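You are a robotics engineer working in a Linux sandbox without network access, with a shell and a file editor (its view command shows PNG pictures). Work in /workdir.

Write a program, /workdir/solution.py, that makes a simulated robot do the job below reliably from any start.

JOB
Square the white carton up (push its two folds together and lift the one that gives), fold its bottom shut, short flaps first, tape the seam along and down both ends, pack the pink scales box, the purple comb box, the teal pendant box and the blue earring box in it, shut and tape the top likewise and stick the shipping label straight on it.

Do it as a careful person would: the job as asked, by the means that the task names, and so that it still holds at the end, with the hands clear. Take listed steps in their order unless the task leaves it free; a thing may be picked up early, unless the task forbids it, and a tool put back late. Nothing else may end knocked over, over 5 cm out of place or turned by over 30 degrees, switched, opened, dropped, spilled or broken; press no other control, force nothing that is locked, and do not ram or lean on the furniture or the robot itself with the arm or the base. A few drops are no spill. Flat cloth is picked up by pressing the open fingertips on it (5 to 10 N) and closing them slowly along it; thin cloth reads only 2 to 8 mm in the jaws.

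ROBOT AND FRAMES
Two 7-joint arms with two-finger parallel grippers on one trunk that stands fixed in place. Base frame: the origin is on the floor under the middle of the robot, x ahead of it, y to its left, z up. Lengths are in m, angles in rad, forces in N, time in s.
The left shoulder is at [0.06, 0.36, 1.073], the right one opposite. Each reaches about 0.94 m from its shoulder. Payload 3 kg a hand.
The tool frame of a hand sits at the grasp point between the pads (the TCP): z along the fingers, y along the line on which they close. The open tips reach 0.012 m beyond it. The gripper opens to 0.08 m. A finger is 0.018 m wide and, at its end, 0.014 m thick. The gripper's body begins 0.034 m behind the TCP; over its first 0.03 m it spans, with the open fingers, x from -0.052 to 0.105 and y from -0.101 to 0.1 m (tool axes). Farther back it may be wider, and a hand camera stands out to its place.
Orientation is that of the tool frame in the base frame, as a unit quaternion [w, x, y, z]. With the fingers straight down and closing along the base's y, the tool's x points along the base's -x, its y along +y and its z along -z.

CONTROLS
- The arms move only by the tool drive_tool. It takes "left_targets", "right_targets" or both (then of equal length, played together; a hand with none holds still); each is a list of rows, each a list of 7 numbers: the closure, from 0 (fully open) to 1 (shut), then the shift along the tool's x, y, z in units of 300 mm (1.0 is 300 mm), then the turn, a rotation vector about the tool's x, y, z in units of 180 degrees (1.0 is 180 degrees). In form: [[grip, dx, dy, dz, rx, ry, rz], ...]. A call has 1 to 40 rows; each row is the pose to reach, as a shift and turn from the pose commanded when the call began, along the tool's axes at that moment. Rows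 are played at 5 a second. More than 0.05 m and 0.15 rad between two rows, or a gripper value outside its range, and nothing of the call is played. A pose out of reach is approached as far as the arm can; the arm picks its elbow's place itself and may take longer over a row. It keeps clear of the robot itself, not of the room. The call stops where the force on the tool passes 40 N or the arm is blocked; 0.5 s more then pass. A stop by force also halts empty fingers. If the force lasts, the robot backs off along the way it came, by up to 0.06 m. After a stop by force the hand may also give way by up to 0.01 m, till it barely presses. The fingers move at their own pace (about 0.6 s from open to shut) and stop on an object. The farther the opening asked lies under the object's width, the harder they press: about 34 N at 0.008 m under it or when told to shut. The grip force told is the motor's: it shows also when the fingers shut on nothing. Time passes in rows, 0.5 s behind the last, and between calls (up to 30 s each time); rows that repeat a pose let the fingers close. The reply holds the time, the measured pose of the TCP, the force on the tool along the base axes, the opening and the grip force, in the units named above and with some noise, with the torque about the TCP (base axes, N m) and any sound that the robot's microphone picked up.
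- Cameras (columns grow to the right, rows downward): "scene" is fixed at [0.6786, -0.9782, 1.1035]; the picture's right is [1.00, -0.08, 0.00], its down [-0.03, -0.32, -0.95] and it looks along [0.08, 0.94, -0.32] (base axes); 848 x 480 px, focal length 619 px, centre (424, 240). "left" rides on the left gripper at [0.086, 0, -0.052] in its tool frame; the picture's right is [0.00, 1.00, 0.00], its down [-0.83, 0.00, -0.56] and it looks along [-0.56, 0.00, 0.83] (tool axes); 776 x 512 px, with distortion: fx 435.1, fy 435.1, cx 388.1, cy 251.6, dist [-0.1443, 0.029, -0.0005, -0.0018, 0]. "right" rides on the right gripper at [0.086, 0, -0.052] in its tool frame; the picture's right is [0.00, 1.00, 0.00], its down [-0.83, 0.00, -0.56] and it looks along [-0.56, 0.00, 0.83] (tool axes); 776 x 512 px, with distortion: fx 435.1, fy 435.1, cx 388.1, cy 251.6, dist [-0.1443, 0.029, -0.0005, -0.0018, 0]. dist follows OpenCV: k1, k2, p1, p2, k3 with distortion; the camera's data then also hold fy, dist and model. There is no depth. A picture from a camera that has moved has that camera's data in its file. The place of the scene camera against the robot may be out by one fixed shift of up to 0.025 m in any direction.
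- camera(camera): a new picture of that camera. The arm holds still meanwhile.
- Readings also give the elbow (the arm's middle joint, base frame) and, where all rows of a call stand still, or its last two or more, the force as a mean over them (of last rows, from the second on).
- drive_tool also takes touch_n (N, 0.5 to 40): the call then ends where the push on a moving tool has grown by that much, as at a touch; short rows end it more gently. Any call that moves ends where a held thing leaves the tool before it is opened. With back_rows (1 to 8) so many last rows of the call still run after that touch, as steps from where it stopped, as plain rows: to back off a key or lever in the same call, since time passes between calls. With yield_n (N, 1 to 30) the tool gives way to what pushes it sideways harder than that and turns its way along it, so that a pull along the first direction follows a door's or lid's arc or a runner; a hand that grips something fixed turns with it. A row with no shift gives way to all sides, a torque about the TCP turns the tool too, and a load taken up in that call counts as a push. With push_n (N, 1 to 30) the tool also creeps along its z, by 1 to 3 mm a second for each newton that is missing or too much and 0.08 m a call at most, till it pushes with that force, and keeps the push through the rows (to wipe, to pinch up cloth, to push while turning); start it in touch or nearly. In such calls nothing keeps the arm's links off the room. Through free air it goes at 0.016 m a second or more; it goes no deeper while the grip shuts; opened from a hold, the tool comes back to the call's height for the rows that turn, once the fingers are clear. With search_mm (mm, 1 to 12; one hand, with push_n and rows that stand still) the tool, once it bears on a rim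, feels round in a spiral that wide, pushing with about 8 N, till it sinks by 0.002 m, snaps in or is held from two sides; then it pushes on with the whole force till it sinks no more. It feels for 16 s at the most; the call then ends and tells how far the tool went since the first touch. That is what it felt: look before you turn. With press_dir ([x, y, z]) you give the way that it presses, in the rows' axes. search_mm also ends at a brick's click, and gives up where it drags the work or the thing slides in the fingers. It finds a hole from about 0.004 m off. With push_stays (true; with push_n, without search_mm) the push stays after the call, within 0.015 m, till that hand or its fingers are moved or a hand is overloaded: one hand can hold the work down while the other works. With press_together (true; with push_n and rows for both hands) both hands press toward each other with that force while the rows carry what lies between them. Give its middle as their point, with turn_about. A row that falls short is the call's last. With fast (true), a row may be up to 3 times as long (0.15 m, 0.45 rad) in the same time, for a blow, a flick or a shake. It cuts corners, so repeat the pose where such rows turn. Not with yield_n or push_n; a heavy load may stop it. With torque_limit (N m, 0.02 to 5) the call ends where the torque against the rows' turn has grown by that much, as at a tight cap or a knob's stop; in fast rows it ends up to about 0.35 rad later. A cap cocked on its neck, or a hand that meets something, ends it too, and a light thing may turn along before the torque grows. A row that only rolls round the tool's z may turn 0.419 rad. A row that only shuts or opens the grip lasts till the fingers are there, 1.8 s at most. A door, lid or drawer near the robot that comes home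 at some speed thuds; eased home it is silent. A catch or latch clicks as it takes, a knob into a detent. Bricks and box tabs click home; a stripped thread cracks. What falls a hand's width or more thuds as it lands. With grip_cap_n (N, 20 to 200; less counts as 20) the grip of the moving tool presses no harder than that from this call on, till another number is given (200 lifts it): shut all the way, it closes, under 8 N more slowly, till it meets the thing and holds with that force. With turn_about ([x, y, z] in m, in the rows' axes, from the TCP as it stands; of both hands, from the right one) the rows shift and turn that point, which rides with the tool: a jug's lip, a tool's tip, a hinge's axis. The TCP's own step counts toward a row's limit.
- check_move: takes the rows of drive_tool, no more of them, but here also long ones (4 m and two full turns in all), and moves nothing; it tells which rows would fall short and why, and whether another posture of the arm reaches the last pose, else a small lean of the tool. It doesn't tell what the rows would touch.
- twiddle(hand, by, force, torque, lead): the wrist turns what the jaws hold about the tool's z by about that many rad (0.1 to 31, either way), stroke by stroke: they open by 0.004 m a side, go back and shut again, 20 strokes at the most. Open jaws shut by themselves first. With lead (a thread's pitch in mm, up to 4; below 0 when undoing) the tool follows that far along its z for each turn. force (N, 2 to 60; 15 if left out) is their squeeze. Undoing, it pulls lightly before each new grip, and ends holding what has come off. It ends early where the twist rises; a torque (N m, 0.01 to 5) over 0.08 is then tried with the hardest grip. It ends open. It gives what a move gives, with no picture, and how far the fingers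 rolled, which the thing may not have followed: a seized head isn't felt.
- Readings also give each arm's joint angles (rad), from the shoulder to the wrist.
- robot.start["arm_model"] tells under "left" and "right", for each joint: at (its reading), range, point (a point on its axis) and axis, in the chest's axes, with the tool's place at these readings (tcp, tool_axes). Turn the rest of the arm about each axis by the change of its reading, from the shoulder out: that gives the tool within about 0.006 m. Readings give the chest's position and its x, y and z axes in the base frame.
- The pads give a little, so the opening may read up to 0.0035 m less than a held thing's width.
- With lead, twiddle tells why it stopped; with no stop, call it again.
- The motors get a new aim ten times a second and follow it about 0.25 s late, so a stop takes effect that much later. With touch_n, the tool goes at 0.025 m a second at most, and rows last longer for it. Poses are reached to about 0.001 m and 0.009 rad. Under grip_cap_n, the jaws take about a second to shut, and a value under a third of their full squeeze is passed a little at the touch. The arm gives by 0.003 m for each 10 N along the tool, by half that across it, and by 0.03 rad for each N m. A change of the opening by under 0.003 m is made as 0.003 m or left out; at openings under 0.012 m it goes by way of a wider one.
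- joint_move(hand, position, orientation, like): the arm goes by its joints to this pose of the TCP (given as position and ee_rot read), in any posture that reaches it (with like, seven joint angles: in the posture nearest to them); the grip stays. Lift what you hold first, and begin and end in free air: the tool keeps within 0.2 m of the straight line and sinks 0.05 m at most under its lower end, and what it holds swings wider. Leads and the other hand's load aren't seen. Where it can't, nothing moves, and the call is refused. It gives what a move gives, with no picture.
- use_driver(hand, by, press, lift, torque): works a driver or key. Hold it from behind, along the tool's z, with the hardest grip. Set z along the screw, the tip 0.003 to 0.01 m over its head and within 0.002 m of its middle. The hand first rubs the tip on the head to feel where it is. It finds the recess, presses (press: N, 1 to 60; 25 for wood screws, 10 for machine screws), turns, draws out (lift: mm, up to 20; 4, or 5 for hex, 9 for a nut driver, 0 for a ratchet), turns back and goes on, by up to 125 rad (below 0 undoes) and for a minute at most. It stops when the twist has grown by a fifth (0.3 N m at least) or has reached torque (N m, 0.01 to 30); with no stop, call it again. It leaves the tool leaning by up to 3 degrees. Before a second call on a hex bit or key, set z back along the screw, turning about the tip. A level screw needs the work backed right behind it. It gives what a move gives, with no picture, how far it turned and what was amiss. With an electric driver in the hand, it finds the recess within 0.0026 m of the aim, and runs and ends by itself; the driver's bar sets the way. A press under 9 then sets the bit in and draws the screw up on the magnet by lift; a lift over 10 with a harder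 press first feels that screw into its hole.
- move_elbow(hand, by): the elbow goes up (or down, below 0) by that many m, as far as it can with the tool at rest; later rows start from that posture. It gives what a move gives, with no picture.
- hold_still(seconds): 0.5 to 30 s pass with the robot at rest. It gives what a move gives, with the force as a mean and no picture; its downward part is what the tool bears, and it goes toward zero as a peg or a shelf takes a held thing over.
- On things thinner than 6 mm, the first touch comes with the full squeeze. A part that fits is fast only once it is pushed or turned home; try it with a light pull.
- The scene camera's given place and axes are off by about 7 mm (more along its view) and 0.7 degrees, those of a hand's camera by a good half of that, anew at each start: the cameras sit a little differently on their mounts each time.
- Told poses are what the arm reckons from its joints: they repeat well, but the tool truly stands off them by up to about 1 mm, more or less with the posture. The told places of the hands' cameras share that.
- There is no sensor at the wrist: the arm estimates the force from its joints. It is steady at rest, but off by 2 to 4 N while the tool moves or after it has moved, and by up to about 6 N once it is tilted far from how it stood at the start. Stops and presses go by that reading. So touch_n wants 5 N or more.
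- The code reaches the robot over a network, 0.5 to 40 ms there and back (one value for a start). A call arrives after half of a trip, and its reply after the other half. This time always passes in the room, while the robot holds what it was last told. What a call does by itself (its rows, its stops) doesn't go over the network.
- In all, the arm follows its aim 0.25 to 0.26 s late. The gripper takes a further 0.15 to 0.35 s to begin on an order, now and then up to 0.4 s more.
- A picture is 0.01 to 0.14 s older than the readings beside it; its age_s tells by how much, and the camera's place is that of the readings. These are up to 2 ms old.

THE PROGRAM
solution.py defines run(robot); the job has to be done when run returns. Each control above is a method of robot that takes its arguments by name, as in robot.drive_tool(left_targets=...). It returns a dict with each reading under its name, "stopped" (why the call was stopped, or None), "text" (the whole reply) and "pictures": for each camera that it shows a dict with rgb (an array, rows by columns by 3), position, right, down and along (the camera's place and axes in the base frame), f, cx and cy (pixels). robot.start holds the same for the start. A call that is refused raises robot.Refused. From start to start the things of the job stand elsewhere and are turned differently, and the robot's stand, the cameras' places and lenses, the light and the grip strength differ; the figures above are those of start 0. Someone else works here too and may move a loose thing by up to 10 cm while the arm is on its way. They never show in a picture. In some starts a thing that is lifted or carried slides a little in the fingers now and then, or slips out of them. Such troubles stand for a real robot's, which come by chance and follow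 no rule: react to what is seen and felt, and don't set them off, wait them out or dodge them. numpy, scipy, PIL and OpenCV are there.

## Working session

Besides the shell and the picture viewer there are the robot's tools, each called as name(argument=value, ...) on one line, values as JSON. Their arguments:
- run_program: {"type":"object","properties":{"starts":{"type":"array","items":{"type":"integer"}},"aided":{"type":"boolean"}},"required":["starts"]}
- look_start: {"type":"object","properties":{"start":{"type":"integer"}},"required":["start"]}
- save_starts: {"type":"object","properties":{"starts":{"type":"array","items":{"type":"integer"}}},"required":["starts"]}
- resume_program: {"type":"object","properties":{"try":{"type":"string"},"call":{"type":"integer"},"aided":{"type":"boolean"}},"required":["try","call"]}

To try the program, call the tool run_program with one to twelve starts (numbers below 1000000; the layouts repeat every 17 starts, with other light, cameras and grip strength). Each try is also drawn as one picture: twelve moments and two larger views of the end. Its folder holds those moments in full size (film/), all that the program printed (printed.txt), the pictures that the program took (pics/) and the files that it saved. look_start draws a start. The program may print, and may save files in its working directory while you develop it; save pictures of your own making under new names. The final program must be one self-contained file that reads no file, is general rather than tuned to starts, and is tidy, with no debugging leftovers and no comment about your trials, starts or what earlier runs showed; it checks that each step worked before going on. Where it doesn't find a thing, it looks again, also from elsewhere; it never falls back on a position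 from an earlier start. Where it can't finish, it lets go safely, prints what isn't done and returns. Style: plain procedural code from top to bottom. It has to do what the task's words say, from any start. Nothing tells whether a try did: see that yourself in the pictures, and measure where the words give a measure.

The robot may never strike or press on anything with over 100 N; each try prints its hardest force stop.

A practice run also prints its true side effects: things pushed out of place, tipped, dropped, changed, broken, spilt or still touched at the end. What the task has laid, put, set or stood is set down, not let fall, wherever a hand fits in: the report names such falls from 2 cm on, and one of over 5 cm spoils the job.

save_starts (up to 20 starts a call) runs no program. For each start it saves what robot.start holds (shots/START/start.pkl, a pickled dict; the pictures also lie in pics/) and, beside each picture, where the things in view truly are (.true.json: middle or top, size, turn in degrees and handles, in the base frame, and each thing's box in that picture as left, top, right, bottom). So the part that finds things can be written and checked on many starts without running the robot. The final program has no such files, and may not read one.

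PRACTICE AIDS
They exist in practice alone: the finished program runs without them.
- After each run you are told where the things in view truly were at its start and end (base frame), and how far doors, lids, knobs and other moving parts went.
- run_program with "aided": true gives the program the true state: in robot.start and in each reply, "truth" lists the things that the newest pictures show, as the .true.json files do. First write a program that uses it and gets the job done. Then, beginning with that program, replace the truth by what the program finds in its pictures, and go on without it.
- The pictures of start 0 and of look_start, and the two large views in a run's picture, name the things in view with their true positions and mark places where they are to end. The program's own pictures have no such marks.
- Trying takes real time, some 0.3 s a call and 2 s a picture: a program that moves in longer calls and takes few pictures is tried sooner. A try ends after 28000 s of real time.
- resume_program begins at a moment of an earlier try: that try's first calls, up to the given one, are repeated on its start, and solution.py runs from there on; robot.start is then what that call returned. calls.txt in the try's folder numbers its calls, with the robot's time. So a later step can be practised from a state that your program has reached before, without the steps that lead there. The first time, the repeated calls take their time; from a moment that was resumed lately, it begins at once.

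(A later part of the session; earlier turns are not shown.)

View /workdir/dev/m.jpg

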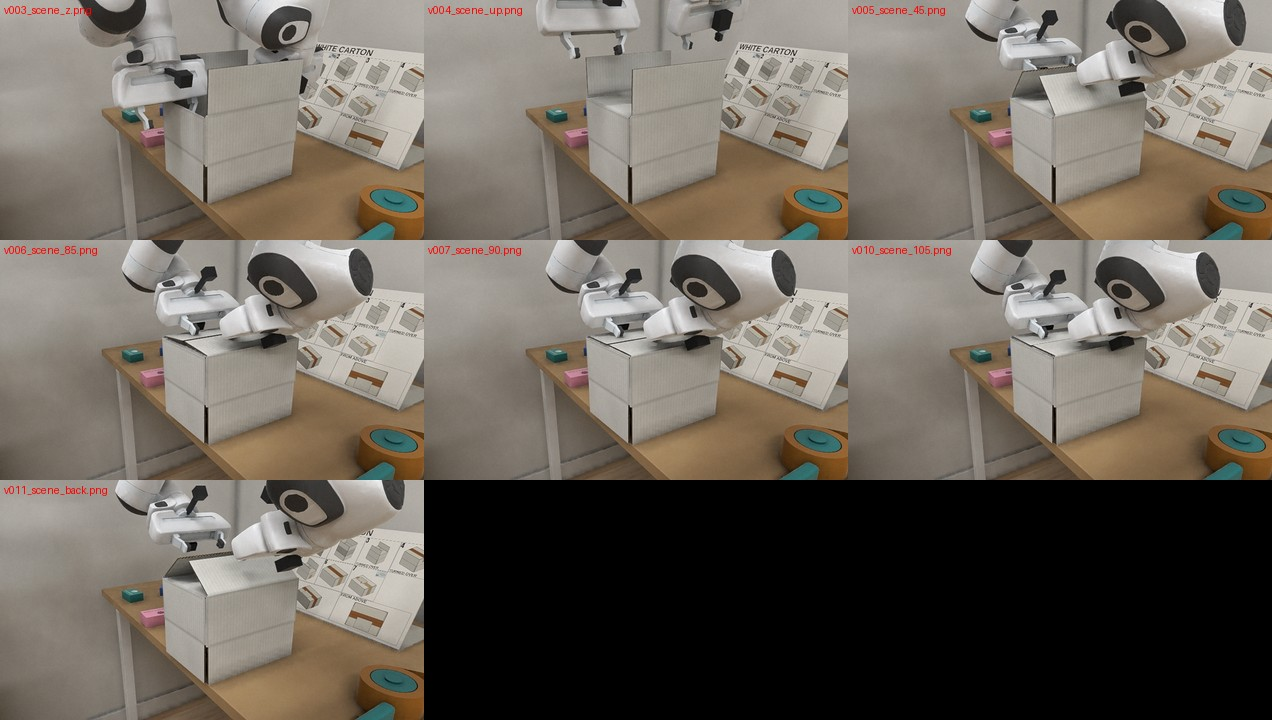

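```bash
cd /workdir; for f in dev/lib0.py dev/dbg.py dev/s1.py dev/s2.py dev/p.py dev/mk.sh dev/show.sh; do echo "=== $f"; cat $f; done
```

```text
=== dev/lib0.py
import numpy as np, cv2, pickle
from scipy.spatial.transform import Rotation as Rot

HANDS = ("left", "right")
S = {}

def unit(v):
    v = np.asarray(v, float); return v / np.linalg.norm(v)
def pose(p, R):
    T = np.eye(4); T[:3, :3] = R; T[:3, 3] = p; return T
def rot(axis, deg):
    return Rot.from_rotvec(unit(axis) * np.radians(deg)).as_matrix()
def frame(z, x):
    z = unit(z); x = np.asarray(x, float); x = unit(x - z * (x @ z))
    return np.column_stack([x, np.cross(z, x), z])
DOWN = frame([0, 0, -1], [-1, 0, 0])
def measured(h):
    w, x, y, z = S["r"][h + "_ee_rot"]
    return pose(S["r"][h + "_position"], Rot.from_quat([x, y, z, w]).as_matrix())
def begin(robot):
    S["robot"] = robot; S["r"] = robot.start
    S["cmd"] = {h: measured(h) for h in HANDS}
    S["grip"] = {h: 1.0 if robot.start[h + "_grip_force"] > 10 else min(1, max(0, 1 - robot.start[h + "_grip_width"] / 0.08)) for h in HANDS}
    restore()
def shift(v):
    return pose(v, np.eye(3))
def between(A, B, s):
    w = Rot.from_matrix(A[:3, :3].T @ B[:3, :3]).as_rotvec()
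    return pose(A[:3, 3] + s * (B[:3, 3] - A[:3, 3]), A[:3, :3] @ Rot.from_rotvec(s * w).as_matrix())
def gap(A, B):
    return np.linalg.norm(A[:3, 3] - B[:3, 3]), Rot.from_matrix(A[:3, :3].T @ B[:3, :3]).magnitude()
def row(base, T, g):
    D = np.linalg.inv(base) @ T
    return [float(g), *(D[:3, 3] / 0.3).tolist(), *(Rot.from_matrix(D[:3, :3]).as_rotvec() / np.pi).tolist()]
def play(paths, grips=None, **kw):
    hs = list(paths); n = len(paths[hs[0]])
    for a in range(0, n, 40):
        args = {}
        for h in hs:
            gs = grips[h] if grips and h in grips else [S["grip"][h]] * n
            args[h + "_targets"] = [row(S["cmd"][h], T, g) for T, g in zip(paths[h][a:a + 40], gs[a:a + 40])]
        r = S["robot"].drive_tool(**args, **kw); S["r"] = r
        if "out of reach" in r["text"] and not r["stopped"]:
            r["stopped"] = "out of reach"
        for h in hs:
            S["grip"][h] = args[h + "_targets"][-1][0]
            S["cmd"][h] = measured(h) if r["stopped"] else paths[h][a:a + 40][-1]
        trace()
        if r["stopped"]:
            return r
    return r
def move(left=None, right=None, step=0.04, turn=0.13, hold=0, **kw):
    goals = {h: (g if isinstance(g, list) else [g]) for h, g in zip(HANDS, (left, right)) if g is not None}
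    n = max(len(g) for g in goals.values())
    goals = {h: g + [g[-1]] * (n - len(g)) for h, g in goals.items()}
    at = {h: S["cmd"][h] for h in goals}; paths = {h: [] for h in goals}
    for k in range(n):
        m = 1
        for h in goals:
            d, a = gap(at[h], goals[h][k]); m = max(m, int(np.ceil(max(d / step, a / turn) - 1e-6)))
        for h in goals:
            paths[h] += [between(at[h], goals[h][k], (i + 1) / m) for i in range(m)]; at[h] = goals[h][k]
    for h in goals: paths[h] += [paths[h][-1]] * hold
    return play(paths, **kw)
def grip(left=None, right=None, rows=1, **kw):
    g = {h: [1 - w / 0.08] * rows for h, w in zip(HANDS, (left, right)) if w is not None}
    return play({h: [S["cmd"][h]] * rows for h in g}, g, **kw)
def snap(cam, name=None):
    r = S["robot"].camera(camera=cam); p = r["pictures"][cam]
    if name: pickle.dump((p, r.get("truth")), open(name + ".pkl", "wb"))
    return p
CAM_P = np.array([0.086, 0, -0.052]); CAM_A = unit([-0.56, 0, 0.83])
def aim(eye, target, xhint):
    """Tool pose whose camera sits at eye and looks at target; xhint: rough direction of the picture's up."""
    eye = np.asarray(eye, float)
    Rc = frame(np.asarray(target) - eye, xhint); Rt = frame(CAM_A, [1, 0, 0])
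    R = Rc @ Rt.T
    return pose(eye - R @ CAM_P, R)
=== dev/dbg.py
LOG = open("log.txt", "w")
def log(*a):
    print(*a, file=LOG, flush=True)
def short(T):
    c = T.get("white carton", {})
    g = T.get("teal tape gun")
    return "%s yaw %s tilt %s %s %s" % (c.get("centre"), c.get("yaw"), c.get("tilt"), " ".join("%s=%s" % ("".join(w[0].upper() if w == "back" else w[0] for w in k.split()[2:4]), t["now"]) for k, t in sorted(T.items()) if "now" in t and abs(t["now"]) > 0.4 and k.split()[2:4] not in (["back", "wall"], ["right", "wall"])), "gun %s %s %s" % (g["centre"], g["yaw"], g["tilt"]) if g else "")
def truth(tag="", cam="scene"):
    r = S["robot"].camera(camera=cam); T = {t["name"]: t for t in r.get("truth", [])}
    S["npic"] = S.get("npic", 0) + 1
    p = r["pictures"][cam]; nm = "v%03d_%s_%s" % (S["npic"], cam, tag.replace(" ", "_"))
    cv2.imwrite(nm + ".png", p["rgb"][..., ::-1])
    import json
    json.dump({**{k: (np.asarray(v).tolist()) for k, v in p.items() if k != "rgb"}, "truth": r.get("truth"), "hands": {h: measured(h).tolist() for h in HANDS}}, open(nm + ".json", "w"))
    log("  #%d %s" % (S["npic"], tag), short(T))
    return T
def st(tag="", hands=HANDS):
    r = S["r"]
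    log(tag, "t%.0f" % r["t"], *["| %s %s F %s w %.4f" % (h[0], r[h + "_position"], r[h + "_contact_force"], r[h + "_grip_width"]) for h in hands], *[l[:150] for l in r["text"].split("\n") if not l.startswith(("left_", "right_", "chest", "t:", "left joints", "right joints", "truth"))])
X, Y, Z = np.eye(3)
TRACE = open("trace.pkl", "wb")
def trace():
    pickle.dump({k: v for k, v in S.items() if k not in ("robot", "r")} | {"t": S["r"]["t"], "at": [S["r"][h + "_position"] for h in HANDS]}, TRACE); TRACE.flush()
    if S["r"]["stopped"] and "as much as was asked" not in S["r"]["text"]:
        log("   STOP", [l[:170] for l in S["r"]["text"].split("\n") if "stopped" in l or "reach" in l])
def restore():
    import glob
    t = S["r"]["t"]; best = None
    if t <= 0: return
    for f in sorted(glob.glob("/workdir/runs/*/trace.pkl")):
        with open(f, "rb") as fh:
            while True:
                try: e = pickle.load(fh)
                except Exception: break
                d = np.abs(np.array(e["at"]) - [S["r"][h + "_position"] for h in HANDS]).max()
                if -0.01 < t - e["t"] < 35 and d < 0.002 and (best is None or e["t"] > best["t"]): best = e
    log("restored", t, best and best["t"])
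    if best: S.update({k: v for k, v in best.items() if k != "npic"})
=== dev/s1.py
def square(C, hold=3):
    def tip(y, z, side, tilt, depth=0.008):
        R = rot(X, -side * tilt) @ rot(Z, side * 90) @ DOWN
        return C @ pose(np.array([0, y, z]) - R @ [0.009, 0, 0.012 - depth], R)
    grip(left=0.05, right=0.05)
    move(left=[tip(0.135, 0.12, 1, 8), tip(0.135, 0.03, 1, 8)], right=[tip(-0.305, 0.12, -1, 8), tip(-0.305, 0.03, -1, 8)])
    move(left=tip(0.135, 0.010, 1, 8), right=tip(-0.305, 0.010, -1, 8), step=0.006, hold=2)
    for d in np.arange(0.009, 0.025, 0.002):
        move(left=tip(0.135 - d, 0.010, 1, 8), right=tip(-0.305 + d, 0.010, -1, 8), hold=2)
        if S["r"]["left_contact_force"][1] - S["r"]["right_contact_force"][1] > 14: break
    st("d %.3f" % d)
    yl, yr = 0.135 - d, -0.305 + d
    yb = yl - 0.24; w = yb - yr
    def hands(b, g, tl, tr, sl, sr, dl, dr, dv, out):
        u = np.array([np.cos(np.radians(b)), np.sin(np.radians(b))]); v = np.array([-np.cos(np.radians(g)), np.sin(np.radians(g))]); V = np.array([yb + dv, 0.009])
        sr += w - 0.17
        return tip(*(V + sl * u + [out, 0]), 1, tl, dl / 1000), tip(*(V + min(sr, w) * v + max(0, sr - w) * u - [out, 0]), -1, tr, dr / 1000)
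    S["k"] = np.array((0,0,8,8,.24,.17,8,8,0,0))
    def go(*k, n=12, **kw):
        P = [hands(*(S["k"] + (np.array(k) - S["k"]) * (i + 1) / n)) for i in range(n)]; S["k"] = np.array(k)
        move(left=[p[0] for p in P], right=[p[1] for p in P], hold=2, **kw); st("b %d g %d" % k[:2])
    go(0,10,8,8,.24,.17,8,8,0,0,n=8); go(0,30,15,8,.24,.17,8,8,0,0.002); go(15,40,25,8,.24,.17,8,8,.015,0.003); go(26,54,38,15,.24,.17,8,8,.05,0.002)
    go(34,66,52,25,.24,.17,8,8,.09,.003); go(45,72,65,40,.235,.17,4,4,.13,.004); truth("117")
    go(57,75,75,58,.225,.165,0,0,.13,.004); truth("132")
    l, r = S["cmd"]["left"], S["cmd"]["right"]; d = 0.012 * unit(l[:3, 3] - r[:3, 3])
    move(left=shift(-d) @ l, right=shift(d) @ r, step=0.0015, touch_n=6); st("limit"); truth("limit")
    S["robot"].hold_still(seconds=hold)
    go(68,45,78,58,.225,.165,0,0,.13,.004); go(70,20,78,52,.225,.165,0,0,.13,.004); truth("90")
    def roll(b, tl, tr, half=0.0):
        u = np.array([np.cos(np.radians(b)), np.sin(np.radians(b))]); n = np.array([-u[1], u[0]]); V = np.array([yb + 0.13, 0.009])
        l = V + 0.225 * u + [0.004, 0]
        return tip(*l, 1, tl, 0), tip(*(l + (0.1775 + half) * n), -1, tr, 0)
    r = S["cmd"]["right"]
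    move(right=shift(-0.03 * C[:3, 1]) @ r, step=0.005); truth("lean")
    move(right=roll(90, 85, 85, 0.03)[1])
    move(left=[roll(b, 85, 85)[0] for b in np.linspace(70, 90, 11)], hold=2); st("roll"); truth("roll")
    move(right=roll(90, 85, 85, -0.001)[1], step=0.005, hold=2); st("both"); truth("both")
    l, r = S["cmd"]["left"], S["cmd"]["right"]
    move(left=shift(0.03 * C[:3, 1]) @ l, right=shift(-0.03 * C[:3, 1]) @ r, step=0.005, hold=5); T = truth("free")
    return C @ shift([0, yb + 0.134 - 0.0885, 0.1235])
def both(K, half, dz=0.02):
    return dict(left=K @ pose([0, half + 0.012, dz], frame(-Y, -X)), right=K @ pose([0, -half - 0.012, dz], frame(Y, -X)))
def stand(K, x):
    move(**both(K, 0.125, 0.07)); grip(left=0.07, right=0.07); move(**both(K, 0.125)); truth("ready")
    half = 0.086
    move(**both(K, 0.096), step=0.008); move(**both(shift([0, 0, 0.006]) @ K, half), step=0.002, hold=2); st("squeezed"); truth("held")
    K1 = shift([0, 0, 0.08]) @ K
    move(**both(K1, half), step=0.015)
    K2 = pose([x, K[1, 3], 0.74 + 0.2], rot(Y, 90))
    P = [both(between(K1, K2, (i + 1) / 16), half) for i in range(16)]
    move(left=[p["left"] for p in P], right=[p["right"] for p in P], hold=2); st("turned"); truth("turned")
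    move(**both(pose([x, K[1, 3], 0.74 + 0.15], rot(Y, 90)), half), step=0.015)
    K3 = pose([x, K[1, 3], 0.74 + 0.135], rot(Y, 90))
    move(**both(K3, half), step=0.003, hold=2); st("down"); truth("down")
    move(**both(K3, 0.12), step=0.005, hold=5); truth("free")
    S["K"] = pose([x, K[1, 3], 0.9265], np.eye(3))
    move(left=shift([0, 0.03, 0.1]) @ S["cmd"]["left"], right=shift([0, -0.03, 0.1]) @ S["cmd"]["right"])
=== dev/s2.py
def short_pose(K, end, inward, z, tilt):
    """end=+1 far (right hand), -1 near (left hand); the inner fingertip's outer edge is `inward` inside the crease, z above it."""
    R = rot(X, 20 * end) @ rot(Y, -tilt) @ rot(Z, -90 * end) @ DOWN
    edge = np.array([0, 0.054 * np.sign(R[0, 1]) * -end, 0.012])
    return K @ pose(np.array([end * (0.1218 - inward), 0, z]) - R @ edge, R)
def shorts(K, pts, **kw):
    move(left=[short_pose(K, -1, a, z, 0) for a, z, t in pts], right=[short_pose(K, 1, a, z, t) for a, z, t in pts], **kw)
def long_pose(K, side, phi, r, tilt, dx, off=0.0):
    a = np.radians(phi); n = 0.0018 + 0.009 + off
    R = rot(X, -side * tilt) @ rot(Z, side * 90) @ DOWN
    p = np.array([dx, side * (0.0868 - r * np.sin(a) + n * np.cos(a)), 0.001 + r * np.cos(a) + n * np.sin(a)])
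    return K @ pose(p - R @ [0, 0, 0.005], R)
def longs(K, pts, **kw):
    move(left=[long_pose(K, 1, p, r, t, -0.025, o) for p, r, t, o in pts], right=[long_pose(K, -1, p, r, t, 0.025, o) for p, r, t, o in pts], **kw)
=== dev/p.py
def run(robot):
    begin(robot)
    K = pose([0.645, -0.143, 0.9265], np.eye(3))
    for a in (0.036, 0.031, 0.027):
        shorts(K, [(a, -0.037, 6)], step=0.002, hold=3, touch_n=20); st("a %.3f" % a); truth("z")
    shorts(K, [(0.042, -0.025, 6), (0.042, 0.10, 10)], step=0.006, hold=3); st("up"); truth("up")
    move(left=K @ pose([-0.15, 0.14, 0.13], rot(X, -40) @ rot(Z, 90) @ DOWN), right=K @ pose([0.10, -0.14, 0.13], rot(X, 40) @ rot(Z, -90) @ DOWN))
    longs(K, [(0, 0.065, 65, 0.03), (0, 0.065, 65, 0.008)], hold=3); st("0")
    longs(K, [(p, 0.065 - p * 0.0001, 65, 0) for p in np.linspace(0, 45, 12)], hold=3, touch_n=20); st("45"); truth("45")
    if S["r"]["stopped"]: return
    longs(K, [(p, 0.065 - p * 0.0001, 65 - (p - 45) * 0.1, 0) for p in np.linspace(45, 85, 12)], hold=3, touch_n=20); st("85"); truth("85")
    for p in (90, 95, 100, 105):
        longs(K, [(p, 0.056, 60, 0)], hold=3, step=0.002, touch_n=15); st("%d" % p); truth("%d" % p)
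        if S["r"]["stopped"]: break
    longs(K, [(p, 0.065 - p * 0.0001, 62, 0.003) for p in np.linspace(90, 30, 12)], hold=3); st("back"); truth("back")
=== dev/mk.sh
#!/bin/bash
cd /workdir; cat "$@" > solution.py; python3 -m py_compile solution.py
=== dev/show.sh
#!/bin/bash
# show.sh cols scale glob : log of last run + montage
cd /workdir; d=$(dev/last.sh); echo $d; cut -c1-${W:-200} $d/log.txt | tail -n ${N:-60}; grep -a -A12 Traceback $d/printed.txt | tail -8
[ -n "$3" ] && python3 dev/mont.py $1 $2 $(for g in ${@:3}; do ls $d/$g*.png; done); true
```

```bash
cd /workdir; cat runs/023_start9/calls.txt | tail -30; cat runs/011_start0/solution.py | tail -70; ls runs; cat dev/tools.py; cat dev/kin.py
```

```text
62 102.8 s camera
63 104.8 s drive_tool
64 104.8 s camera
65 106.8 s drive_tool
66 106.8 s camera
67 108.6 s drive_tool
68 110.5 s drive_tool
69 110.5 s camera
70 112.3 s drive_tool
71 112.4 s camera
72 114.0 s drive_tool
73 114.0 s camera
74 120.4 s drive_tool
75 120.4 s camera
76 121.9 s drive_tool
77 124.4 s drive_tool
78 128.0 s drive_tool
79 128.1 s camera
80 131.7 s drive_tool
81 131.7 s camera
82 133.5 s drive_tool
83 133.5 s camera
84 135.3 s drive_tool
85 135.3 s camera
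86 137.1 s drive_tool
87 137.1 s camera
88 138.9 s drive_tool
89 138.9 s camera
90 142.5 s drive_tool
91 142.6 s camera
    goals = {h: (g if isinstance(g, list) else [g]) for h, g in zip(HANDS, (left, right)) if g is not None}
    n = max(len(g) for g in goals.values())
    goals = {h: g + [g[-1]] * (n - len(g)) for h, g in goals.items()}
    at = {h: S["cmd"][h] for h in goals}; paths = {h: [] for h in goals}
    for k in range(n):
        m = 1
        for h in goals:
            d, a = gap(at[h], goals[h][k]); m = max(m, int(np.ceil(max(d / step, a / turn) - 1e-6)))
        for h in goals:
            paths[h] += [between(at[h], goals[h][k], (i + 1) / m) for i in range(m)]; at[h] = goals[h][k]
    for h in goals: paths[h] += [paths[h][-1]] * hold
    return play(paths, **kw)
def grip(left=None, right=None, rows=1, **kw):
    g = {h: [1 - w / 0.08] * rows for h, w in zip(HANDS, (left, right)) if w is not None}
    return play({h: [S["cmd"][h]] * rows for h in g}, g, **kw)
def snap(cam, name=None):
    r = S["robot"].camera(camera=cam); p = r["pictures"][cam]
    if name: pickle.dump((p, r.get("truth")), open(name + ".pkl", "wb"))
    return p
CAM_P = np.array([0.086, 0, -0.052]); CAM_A = unit([-0.56, 0, 0.83])
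def aim(eye, target, xhint):
    """Tool pose whose camera sits at eye and looks at target; xhint: rough direction of the picture's up."""
    eye = np.asarray(eye, float)
    Rc = frame(np.asarray(target) - eye, xhint); Rt = frame(CAM_A, [1, 0, 0])
    R = Rc @ Rt.T
    return pose(eye - R @ CAM_P, R)
LOG = open("log.txt", "w")
def log(*a):
    print(*a, file=LOG, flush=True)
def short(T):
    c = T.get("white carton", {})
    g = T.get("teal tape gun")
    return "%s yaw %s tilt %s %s %s" % (c.get("centre"), c.get("yaw"), c.get("tilt"), " ".join("%s=%s" % ("".join(w[0].upper() if w == "back" else w[0] for w in k.split()[2:4]), t["now"]) for k, t in sorted(T.items()) if "now" in t), "gun %s %s %s" % (g["centre"], g["yaw"], g["tilt"]) if g else "")
def truth(tag="", cam="scene"):
    r = S["robot"].camera(camera=cam); T = {t["name"]: t for t in r.get("truth", [])}
    S["npic"] = S.get("npic", 0) + 1
    p = r["pictures"][cam]; nm = "v%03d_%s_%s" % (S["npic"], cam, tag.replace(" ", "_"))
    cv2.imwrite(nm + ".png", p["rgb"][..., ::-1])
    import json
    json.dump({**{k: (np.asarray(v).tolist()) for k, v in p.items() if k != "rgb"}, "truth": r.get("truth"), "hands": {h: measured(h).tolist() for h in HANDS}}, open(nm + ".json", "w"))
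    log("  #%d %s" % (S["npic"], tag), short(T))
    return T
def st(tag="", hands=HANDS):
    r = S["r"]
    log(tag, "t%.0f" % r["t"], *["| %s %s F %s w %.4f" % (h[0], r[h + "_position"], r[h + "_contact_force"], r[h + "_grip_width"]) for h in hands], *[l[:150] for l in r["text"].split("\n") if not l.startswith(("left_", "right_", "chest", "t:", "left joints", "right joints", "truth"))])
X, Y, Z = np.eye(3)
def run(robot):
    begin(robot)
    G = pose([0.855, -0.553, 0.769], rot(Z, 4))
    H = pose([-0.050, -0.0165, 0], rot(Y, -7) @ DOWN)
    ROLLER = pose([0.1425, -0.0515, 0], np.eye(3))
    grip(right=0.05)
    move(right=pose([0, 0, 0.1], np.eye(3)) @ G @ H)
    move(right=G @ H, step=0.015, hold=3); st("at", ["right"])
    grip(right=0); st("grip", ["right"])
    move(right=pose([0, 0, 0.15], np.eye(3)) @ G @ H, step=0.02, hold=3); st("up", ["right"])
    def gun(p, t, a):
        t = unit(t); R = np.column_stack([-Z, -t, np.cross(Z, t)]) @ rot(Z, a)
        return pose(p, R) @ np.linalg.inv(ROLLER) @ H
    move(right=pose([0.66, -0.40, 0.98], rot(Z, -80)) @ H); st("turned", ["right"])
    t = -X
    move(right=gun([0.78, -0.33, 0.83], t, 0), hold=3); st("vertical", ["right"]); log(S["r"]["right_joint angles"])
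    move(left=aim([0.66, -0.04, 0.90], [0.72, -0.33, 0.80], [0, 0, -1])); st("look", ["left"]); truth("above", "left")
    move(right=gun([0.78, -0.33, 0.775], t, 0), hold=3); st("near", ["right"])
    move(right=gun([0.78, -0.33, 0.74], t, 0), step=0.004, touch_n=8); st("touch", ["right"]); truth("touch", "left")
    p = (S["cmd"]["right"] @ np.linalg.inv(H) @ ROLLER)[:3, 3]; log(p)
    for d in [0.01, 0.03, 0.06, 0.10]:
        move(right=gun(p + t * d, t, 0), step=0.008, hold=2); st("drag %.2f" % d, ["right"]); log(S["r"]["right_wrist_torque"])
    truth("dragged", "left")
    move(right=gun(p + t * 0.11 + 0.02 * Z, t, 0), step=0.008, hold=2); st("lift", ["right"]); truth("lift", "left")
002_start0
003_start9
004_start0
005_start9
006_start9
007_start9
008_start9
009_start0
010_start0
011_start0
012_start0
013_start0
014_start9
015_start9
016_start9
017_start9
018_start9
019_start9
020_start9
021_start9
022_start9
023_start9
import numpy as np, cv2, json, pickle
from scipy.spatial.transform import Rotation as Rot
def load(path):
    p=json.load(open(path.replace('.png','.json'))); p['rgb']=cv2.imread(path)[...,::-1].copy(); return p
def proj(p,P):
    P=np.asarray(P,float); d=P-np.asarray(p['position'])
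    z=d@np.asarray(p['along']); zz=np.where(z>1e-3,z,np.nan)
    x=d@np.asarray(p['right'])/zz; y=d@np.asarray(p['down'])/zz
    if 'dist' in p:
        k1,k2,p1,p2,k3=p['dist']; r2=x*x+y*y; r2=np.where(r2>2.2,np.nan,r2)
        k=1+k1*r2+k2*r2*r2+k3*r2**3
        x,y=x*k+2*p1*x*y+p2*(r2+2*x*x),y*k+p1*(r2+2*y*y)+2*p2*x*y
    return np.stack([p['cx']+p['f']*x,p['cy']+p.get('fy',p['f'])*y],-1)
def ray(p,uv):
    uv=np.asarray(uv,float).reshape(-1,1,2)
    K=np.array([[p['f'],0,p['cx']],[0,p.get('fy',p['f']),p['cy']],[0,0,1]])
    n=cv2.undistortPointsIter(uv,K,np.array(p.get('dist',[0]*5),float),None,None,(3,30,1e-9)).reshape(-1,2)
    d=n[:,:1]*p['right']+n[:,1:]*p['down']+np.asarray(p['along'])
    return d/np.linalg.norm(d,axis=1,keepdims=True)
def onz(p,uv,z):
    d=ray(p,uv); o=np.asarray(p['position']); return o+d*((z-o[2])/d[:,2])[:,None]
def tri(obs):
    A=np.zeros((3,3));b=np.zeros(3)
    for p,uv in obs:
        d=ray(p,uv)[0];M=np.eye(3)-np.outer(d,d);A+=M;b+=M@np.asarray(p['position'])
    return np.linalg.solve(A,b)
def ortho(p,z,x0,x1,y0,y1,res):
    xs=np.arange(x1,x0,-res); ys=np.arange(y1,y0,-res)
    X,Y=np.meshgrid(xs,ys,indexing='ij')
    uv=proj(p,np.stack([X,Y,np.full_like(X,z)],-1)); uv=np.nan_to_num(uv,nan=-10).astype(np.float32)
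    return cv2.remap(p['rgb'],uv[...,0],uv[...,1],cv2.INTER_LINEAR)
def grid(im,x0,x1,y0,y1,res,g=0.1):
    im=im.copy()
    for x in np.arange(np.ceil(x0/g)*g,x1,g):
        v=int(round((x1-x)/res)); im[min(v,im.shape[0]-1),::3]=(255,0,0); cv2.putText(im,'%.2f'%x,(0,v),0,0.35,(255,255,0))
    for y in np.arange(np.ceil(y0/g)*g,y1,g):
        u=int(round((y1-y)/res)); im[::3,min(u,im.shape[1]-1)]=(255,0,0); cv2.putText(im,'%.2f'%y,(u,10),0,0.35,(255,255,0))
    return im
def save(path,im): cv2.imwrite(path,np.ascontiguousarray(im[...,::-1]))
def pose(p,R):
    T=np.eye(4);T[:3,:3]=R;T[:3,3]=p;return T
def rot(a,d): return Rot.from_rotvec(np.asarray(a,float)/np.linalg.norm(a)*np.radians(d)).as_matrix()
def plane(p,T,z,x0,x1,y0,y1,res,g=0.02):
    """view of plane z of frame T; x to the right, y up"""
    xs=np.arange(x0,x1,res); ys=np.arange(y1,y0,-res); Xg,Yg=np.meshgrid(xs,ys)
    P=np.stack([Xg,Yg,np.full_like(Xg,z)],-1)@T[:3,:3].T+T[:3,3]
    uv=np.nan_to_num(proj(p,P),nan=-10).astype(np.float32)
    im=cv2.remap(p['rgb'],uv[...,0],uv[...,1],cv2.INTER_CUBIC)
    if g:
        for x in np.arange(np.ceil(x0/g)*g,x1,g):
            u=min(int(round((x-x0)/res)),im.shape[1]-1); im[::4,u]=(255,0,0); cv2.putText(im,'%d'%round(x*1000),(u,10),0,0.35,(0,0,255))
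        for y in np.arange(np.ceil(y0/g)*g,y1,g):
            v=min(int(round((y1-y)/res)),im.shape[0]-1); im[v,::4]=(255,0,0); cv2.putText(im,'%d'%round(y*1000),(0,v),0,0.35,(0,0,255))
    return im
import numpy as np, pickle
from scipy.spatial.transform import Rotation as Rot
ST=pickle.load(open('/workdir/shots/0/start.pkl','rb')); AM=ST['arm_model']; CH=np.array([0,0,1.073])
def rod(a,t):
    K=np.array([[0,-a[2],a[1]],[a[2],0,-a[0]],[-a[1],a[0],0]]); return np.eye(3)+np.sin(t)*K+(1-np.cos(t))*K@K
M={h:dict(at=np.array(m['at']),rng=np.array(m['range']),pt=np.array(m['point'])+CH,ax=np.array([np.array(a)/np.linalg.norm(a) for a in m['axis']]),tcp=np.array(m['tcp'])+CH,R=Rot.from_matrix(np.array(m['tool_axes']).T).as_matrix()) for h,m in AM.items()}
def fk(h,q):
    m=M[h]; R=np.eye(3); t=np.zeros(3); P=[];A=[]
    for i in range(7):
        P.append(R@m['pt'][i]+t); A.append(R@m['ax'][i])
        Ri=rod(m['ax'][i],q[i]-m['at'][i]); t=t+R@(m['pt'][i]-Ri@m['pt'][i]); R=R@Ri
    T=np.eye(4); T[:3,:3]=R@m['R']; T[:3,3]=R@m['tcp']+t
    return T,np.array(P),np.array(A)
def ik(h,T,q,it=60,mid=0.0):
    m=M[h]; q=np.array(q,float); lo,hi=m['rng'].T
    for k in range(it):
        F,P,A=fk(h,q)
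        e=np.r_[T[:3,3]-F[:3,3],0.3*Rot.from_matrix(T[:3,:3]@F[:3,:3].T).as_rotvec()]
        if np.linalg.norm(e)<2e-4 and k>2: break
        J=np.vstack([np.cross(A,F[:3,3]-P).T,0.3*A.T])
        n=np.linalg.norm(e); e2=e*min(1,0.08/max(n,1e-9))
        w=np.ones(7)
        for _ in range(3):
            Jw=J*w; Ji=Jw.T@np.linalg.inv(Jw@Jw.T+1e-4*np.eye(6)); dq=w*(Ji@e2)
            bad=((q+dq<lo)|(q+dq>hi))&(w>0)
            if not bad.any(): break
            w[bad]=0
        s=(q-(lo+hi)/2)/((hi-lo)/2); g=-mid*s**5
        dq+=g-np.linalg.pinv(J,1e-3)@(J@g)
        q=np.clip(q+dq,lo,hi)
    return q,np.linalg.norm(e)
def between(A,B,s):
    w=Rot.from_matrix(A[:3,:3].T@B[:3,:3]).as_rotvec(); T=np.eye(4)
    T[:3,3]=A[:3,3]+s*(B[:3,3]-A[:3,3]); T[:3,:3]=A[:3,:3]@Rot.from_rotvec(s*w).as_matrix(); return T
def follow(h,Ts,q=None,verbose=True):
    q=M[h]['at'] if q is None else q; out=[]
    for T in Ts:
        A=fk(h,q)[0]; worst=0
        n=int(max(np.linalg.norm(A[:3,3]-T[:3,3])/0.05,Rot.from_matrix(A[:3,:3].T@T[:3,:3]).magnitude()/0.2))+1
        for i in range(n):
            q,e=ik(h,between(A,T,(i+1)/n),q,25,0.15); worst=max(worst,e)
        lo,hi=M[h]['rng'].T
        if verbose: print(h,np.round(T[:3,3],3),'err %.3f worst %.3f'%(e,worst),np.round(q,2),'margin %.2f j%d'%(np.minimum(q-lo,hi-q).min(),np.minimum(q-lo,hi-q).argmin()+1))
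        out.append((q,e))
    return out
if __name__=='__main__':
    print(fk('left',[0.298, 0.862, 0.077, 1.127, -0.065, 1.159, 0.374])[0])
    print(fk('right',[0.485, 0.585, -0.239, 1.733, -0.358, 0.215, 0.656])[0])
```

View /workdir/start0/pics/000_scene.png

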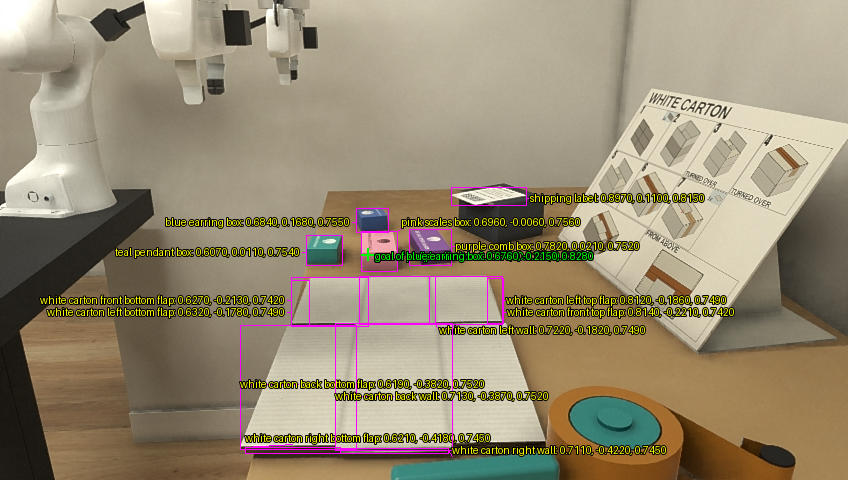

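```bash
cd /workdir; ls runs/011_start0 runs/009_start0 runs/010_start0 runs/023_start9 | head -120
```

```text
runs/009_start0:
calls.txt
film
film.png
log.txt
pics
printed.txt
solution.py
v001_right_at.json
v001_right_at.png
v002_right_up.json
v002_right_up.png
v003_scene_up.json
v003_scene_up.png
v004_scene_show.json
v004_scene_show.png
v005_scene_show.json
v005_scene_show.png
v006_scene_show.json
v006_scene_show.png

runs/010_start0:
calls.txt
film
film.png
log.txt
pics
printed.txt
solution.py
v001_left_above.json
v001_left_above.png
v002_left_touch.json
v002_left_touch.png
v003_left_dragged.json
v003_left_dragged.png
v004_left_lift.json
v004_left_lift.png

runs/011_start0:
calls.txt
film
film.png
log.txt
pics
printed.txt
solution.py
v001_left_above.json
v001_left_above.png
v002_left_touch.json
v002_left_touch.png
v003_left_dragged.json
v003_left_dragged.png
v004_left_lift.json
v004_left_lift.png

runs/023_start9:
calls.txt
film
film.png
log.txt
pics
printed.txt
solution.py
trace.pkl
v001_scene_z.json
v001_scene_z.png
v002_scene_z.json
v002_scene_z.png
v003_scene_z.json
v003_scene_z.png
v004_scene_up.json
v004_scene_up.png
v005_scene_45.json
v005_scene_45.png
v006_scene_85.json
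v006_scene_85.png
v007_scene_90.json
v007_scene_90.png
v008_scene_95.json
v008_scene_95.png
v009_scene_100.json
v009_scene_100.png
v010_scene_105.json
v010_scene_105.png
v011_scene_back.json
v011_scene_back.png
```

```bash
cd /workdir; python3 dev/mont.py 2 1.0 runs/009_start0/v004_scene_show.png runs/009_start0/v005_scene_show.png runs/011_start0/v002_left_touch.png runs/011_start0/v003_left_dragged.png; cat dev/mont.py; cat runs/011_start0/log.txt | cut -c1-220
```

```text
import sys,os
from PIL import Image, ImageDraw
def mont(files,out,cols=2,scale=1.0):
    ims=[Image.open(f).convert('RGB') for f in files]
    w=max(i.size[0] for i in ims); h=max(i.size[1] for i in ims)
    w,h=int(w*scale),int(h*scale)
    rows=(len(ims)+cols-1)//cols
    M=Image.new('RGB',(w*cols,h*rows))
    for k,im in enumerate(ims):
        if 'FLIP' in os.environ and 'scene' not in files[k]: im=im.rotate(180)
        im=im.resize((int(im.size[0]*scale),int(im.size[1]*scale)),Image.LANCZOS)
        ImageDraw.Draw(im).text((4,4),files[k].split('/')[-1],fill=(255,0,0))
        M.paste(im,((k%cols)*w,(k//cols)*h))
    M.save(out,quality=90)
if __name__=='__main__':
    mont(sys.argv[3:],'/workdir/dev/m.jpg',int(sys.argv[1]),float(sys.argv[2]))
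at t7 | r [0.8059, -0.5723, 0.7686] F [-0.9, -0.4, -1.4] w 0.0500
grip t8 | r [0.8057, -0.5723, 0.7686] F [-1.3, -1.1, -0.9] w 0.0220
up t11 | r [0.8062, -0.5727, 0.9183] F [0.6, 1.0, -7.4] w 0.0220
turned t14 | r [0.6344, -0.3537, 0.9795] F [-0.7, -0.3, -6.4] w 0.0220
vertical t17 | r [0.8153, -0.3298, 1.0223] F [-1.6, 0.6, -6.3] w 0.0220
[-0.298, 1.023, 0.101, 0.972, 1.276, 1.703, 1.122]
look t20 | l [0.6806, -0.1369, 0.9106] F [-4.6, -0.1, -0.4] w 0.0800
  #1 above [0.72, -0.217, 0.742] yaw -93.0 tilt 0 Bt=0.0 Bw=178.0 fb=0.0 ft=0.0 lb=0.0 lt=0.0 lw=2.0 rt=-0.0 gun [0.832, -0.331, 0.971] -89.0 90
near t22 | r [0.815, -0.33, 0.9671] F [-3.1, -1.4, -5.3] w 0.0220
touch t24 | r [0.8156, -0.3295, 0.9577] F [-3.9, -2.3, -4.0] w 0.0220 stopped in row 5 (right hand): the force on the tool changed by as much as was asked; the commanded pose now lies on the row's line, as far along as t
  #2 touch [0.72, -0.217, 0.742] yaw -93.0 tilt 0 Bt=0.4 Bw=178.0 fb=0.0 ft=0.0 lb=0.0 lt=0.0 lw=2.0 rt=-0.1 gun [0.833, -0.33, 0.907] 172.0 90
[ 0.77985521 -0.32940526  0.76533693]
drag 0.01 t25 | r [0.8041, -0.3299, 0.9577] F [-2.3, -0.3, -3.8] w 0.0220
[0.15, 0.17, -0.23]
drag 0.03 t27 | r [0.7837, -0.3299, 0.9578] F [-2.6, -0.1, -3.3] w 0.0220
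[0.42, -0.01, -0.31]
drag 0.06 t28 | r [0.7543, -0.3299, 0.9579] F [-1.2, -0.8, -1.1] w 0.0220
[0.17, -0.05, -0.06]
drag 0.10 t30 | r [0.7138, -0.3297, 0.9577] F [-2.9, -1.2, -2.4] w 0.0220
[0.19, 0.06, -0.18]
  #3 dragged [0.72, -0.217, 0.742] yaw -93.0 tilt 0 Bb=0.0 Bw=178.0 fb=0.0 ft=0.0 lb=0.0 lt=0.0 lw=2.0 rw=2.0 gun [0.731, -0.33, 0.907] -180.0 90
lift t32 | r [0.704, -0.33, 0.9768] F [-1.5, 1.0, -8.6] w 0.0220
  #4 lift [0.72, -0.217, 0.742] yaw -93.0 tilt 0 Bb=0.0 Bw=178.0 fb=0.0 ft=0.0 lb=0.0 lt=0.0 lw=2.0 rw=2.0 gun [0.721, -0.331, 0.926] -14.0 90
```

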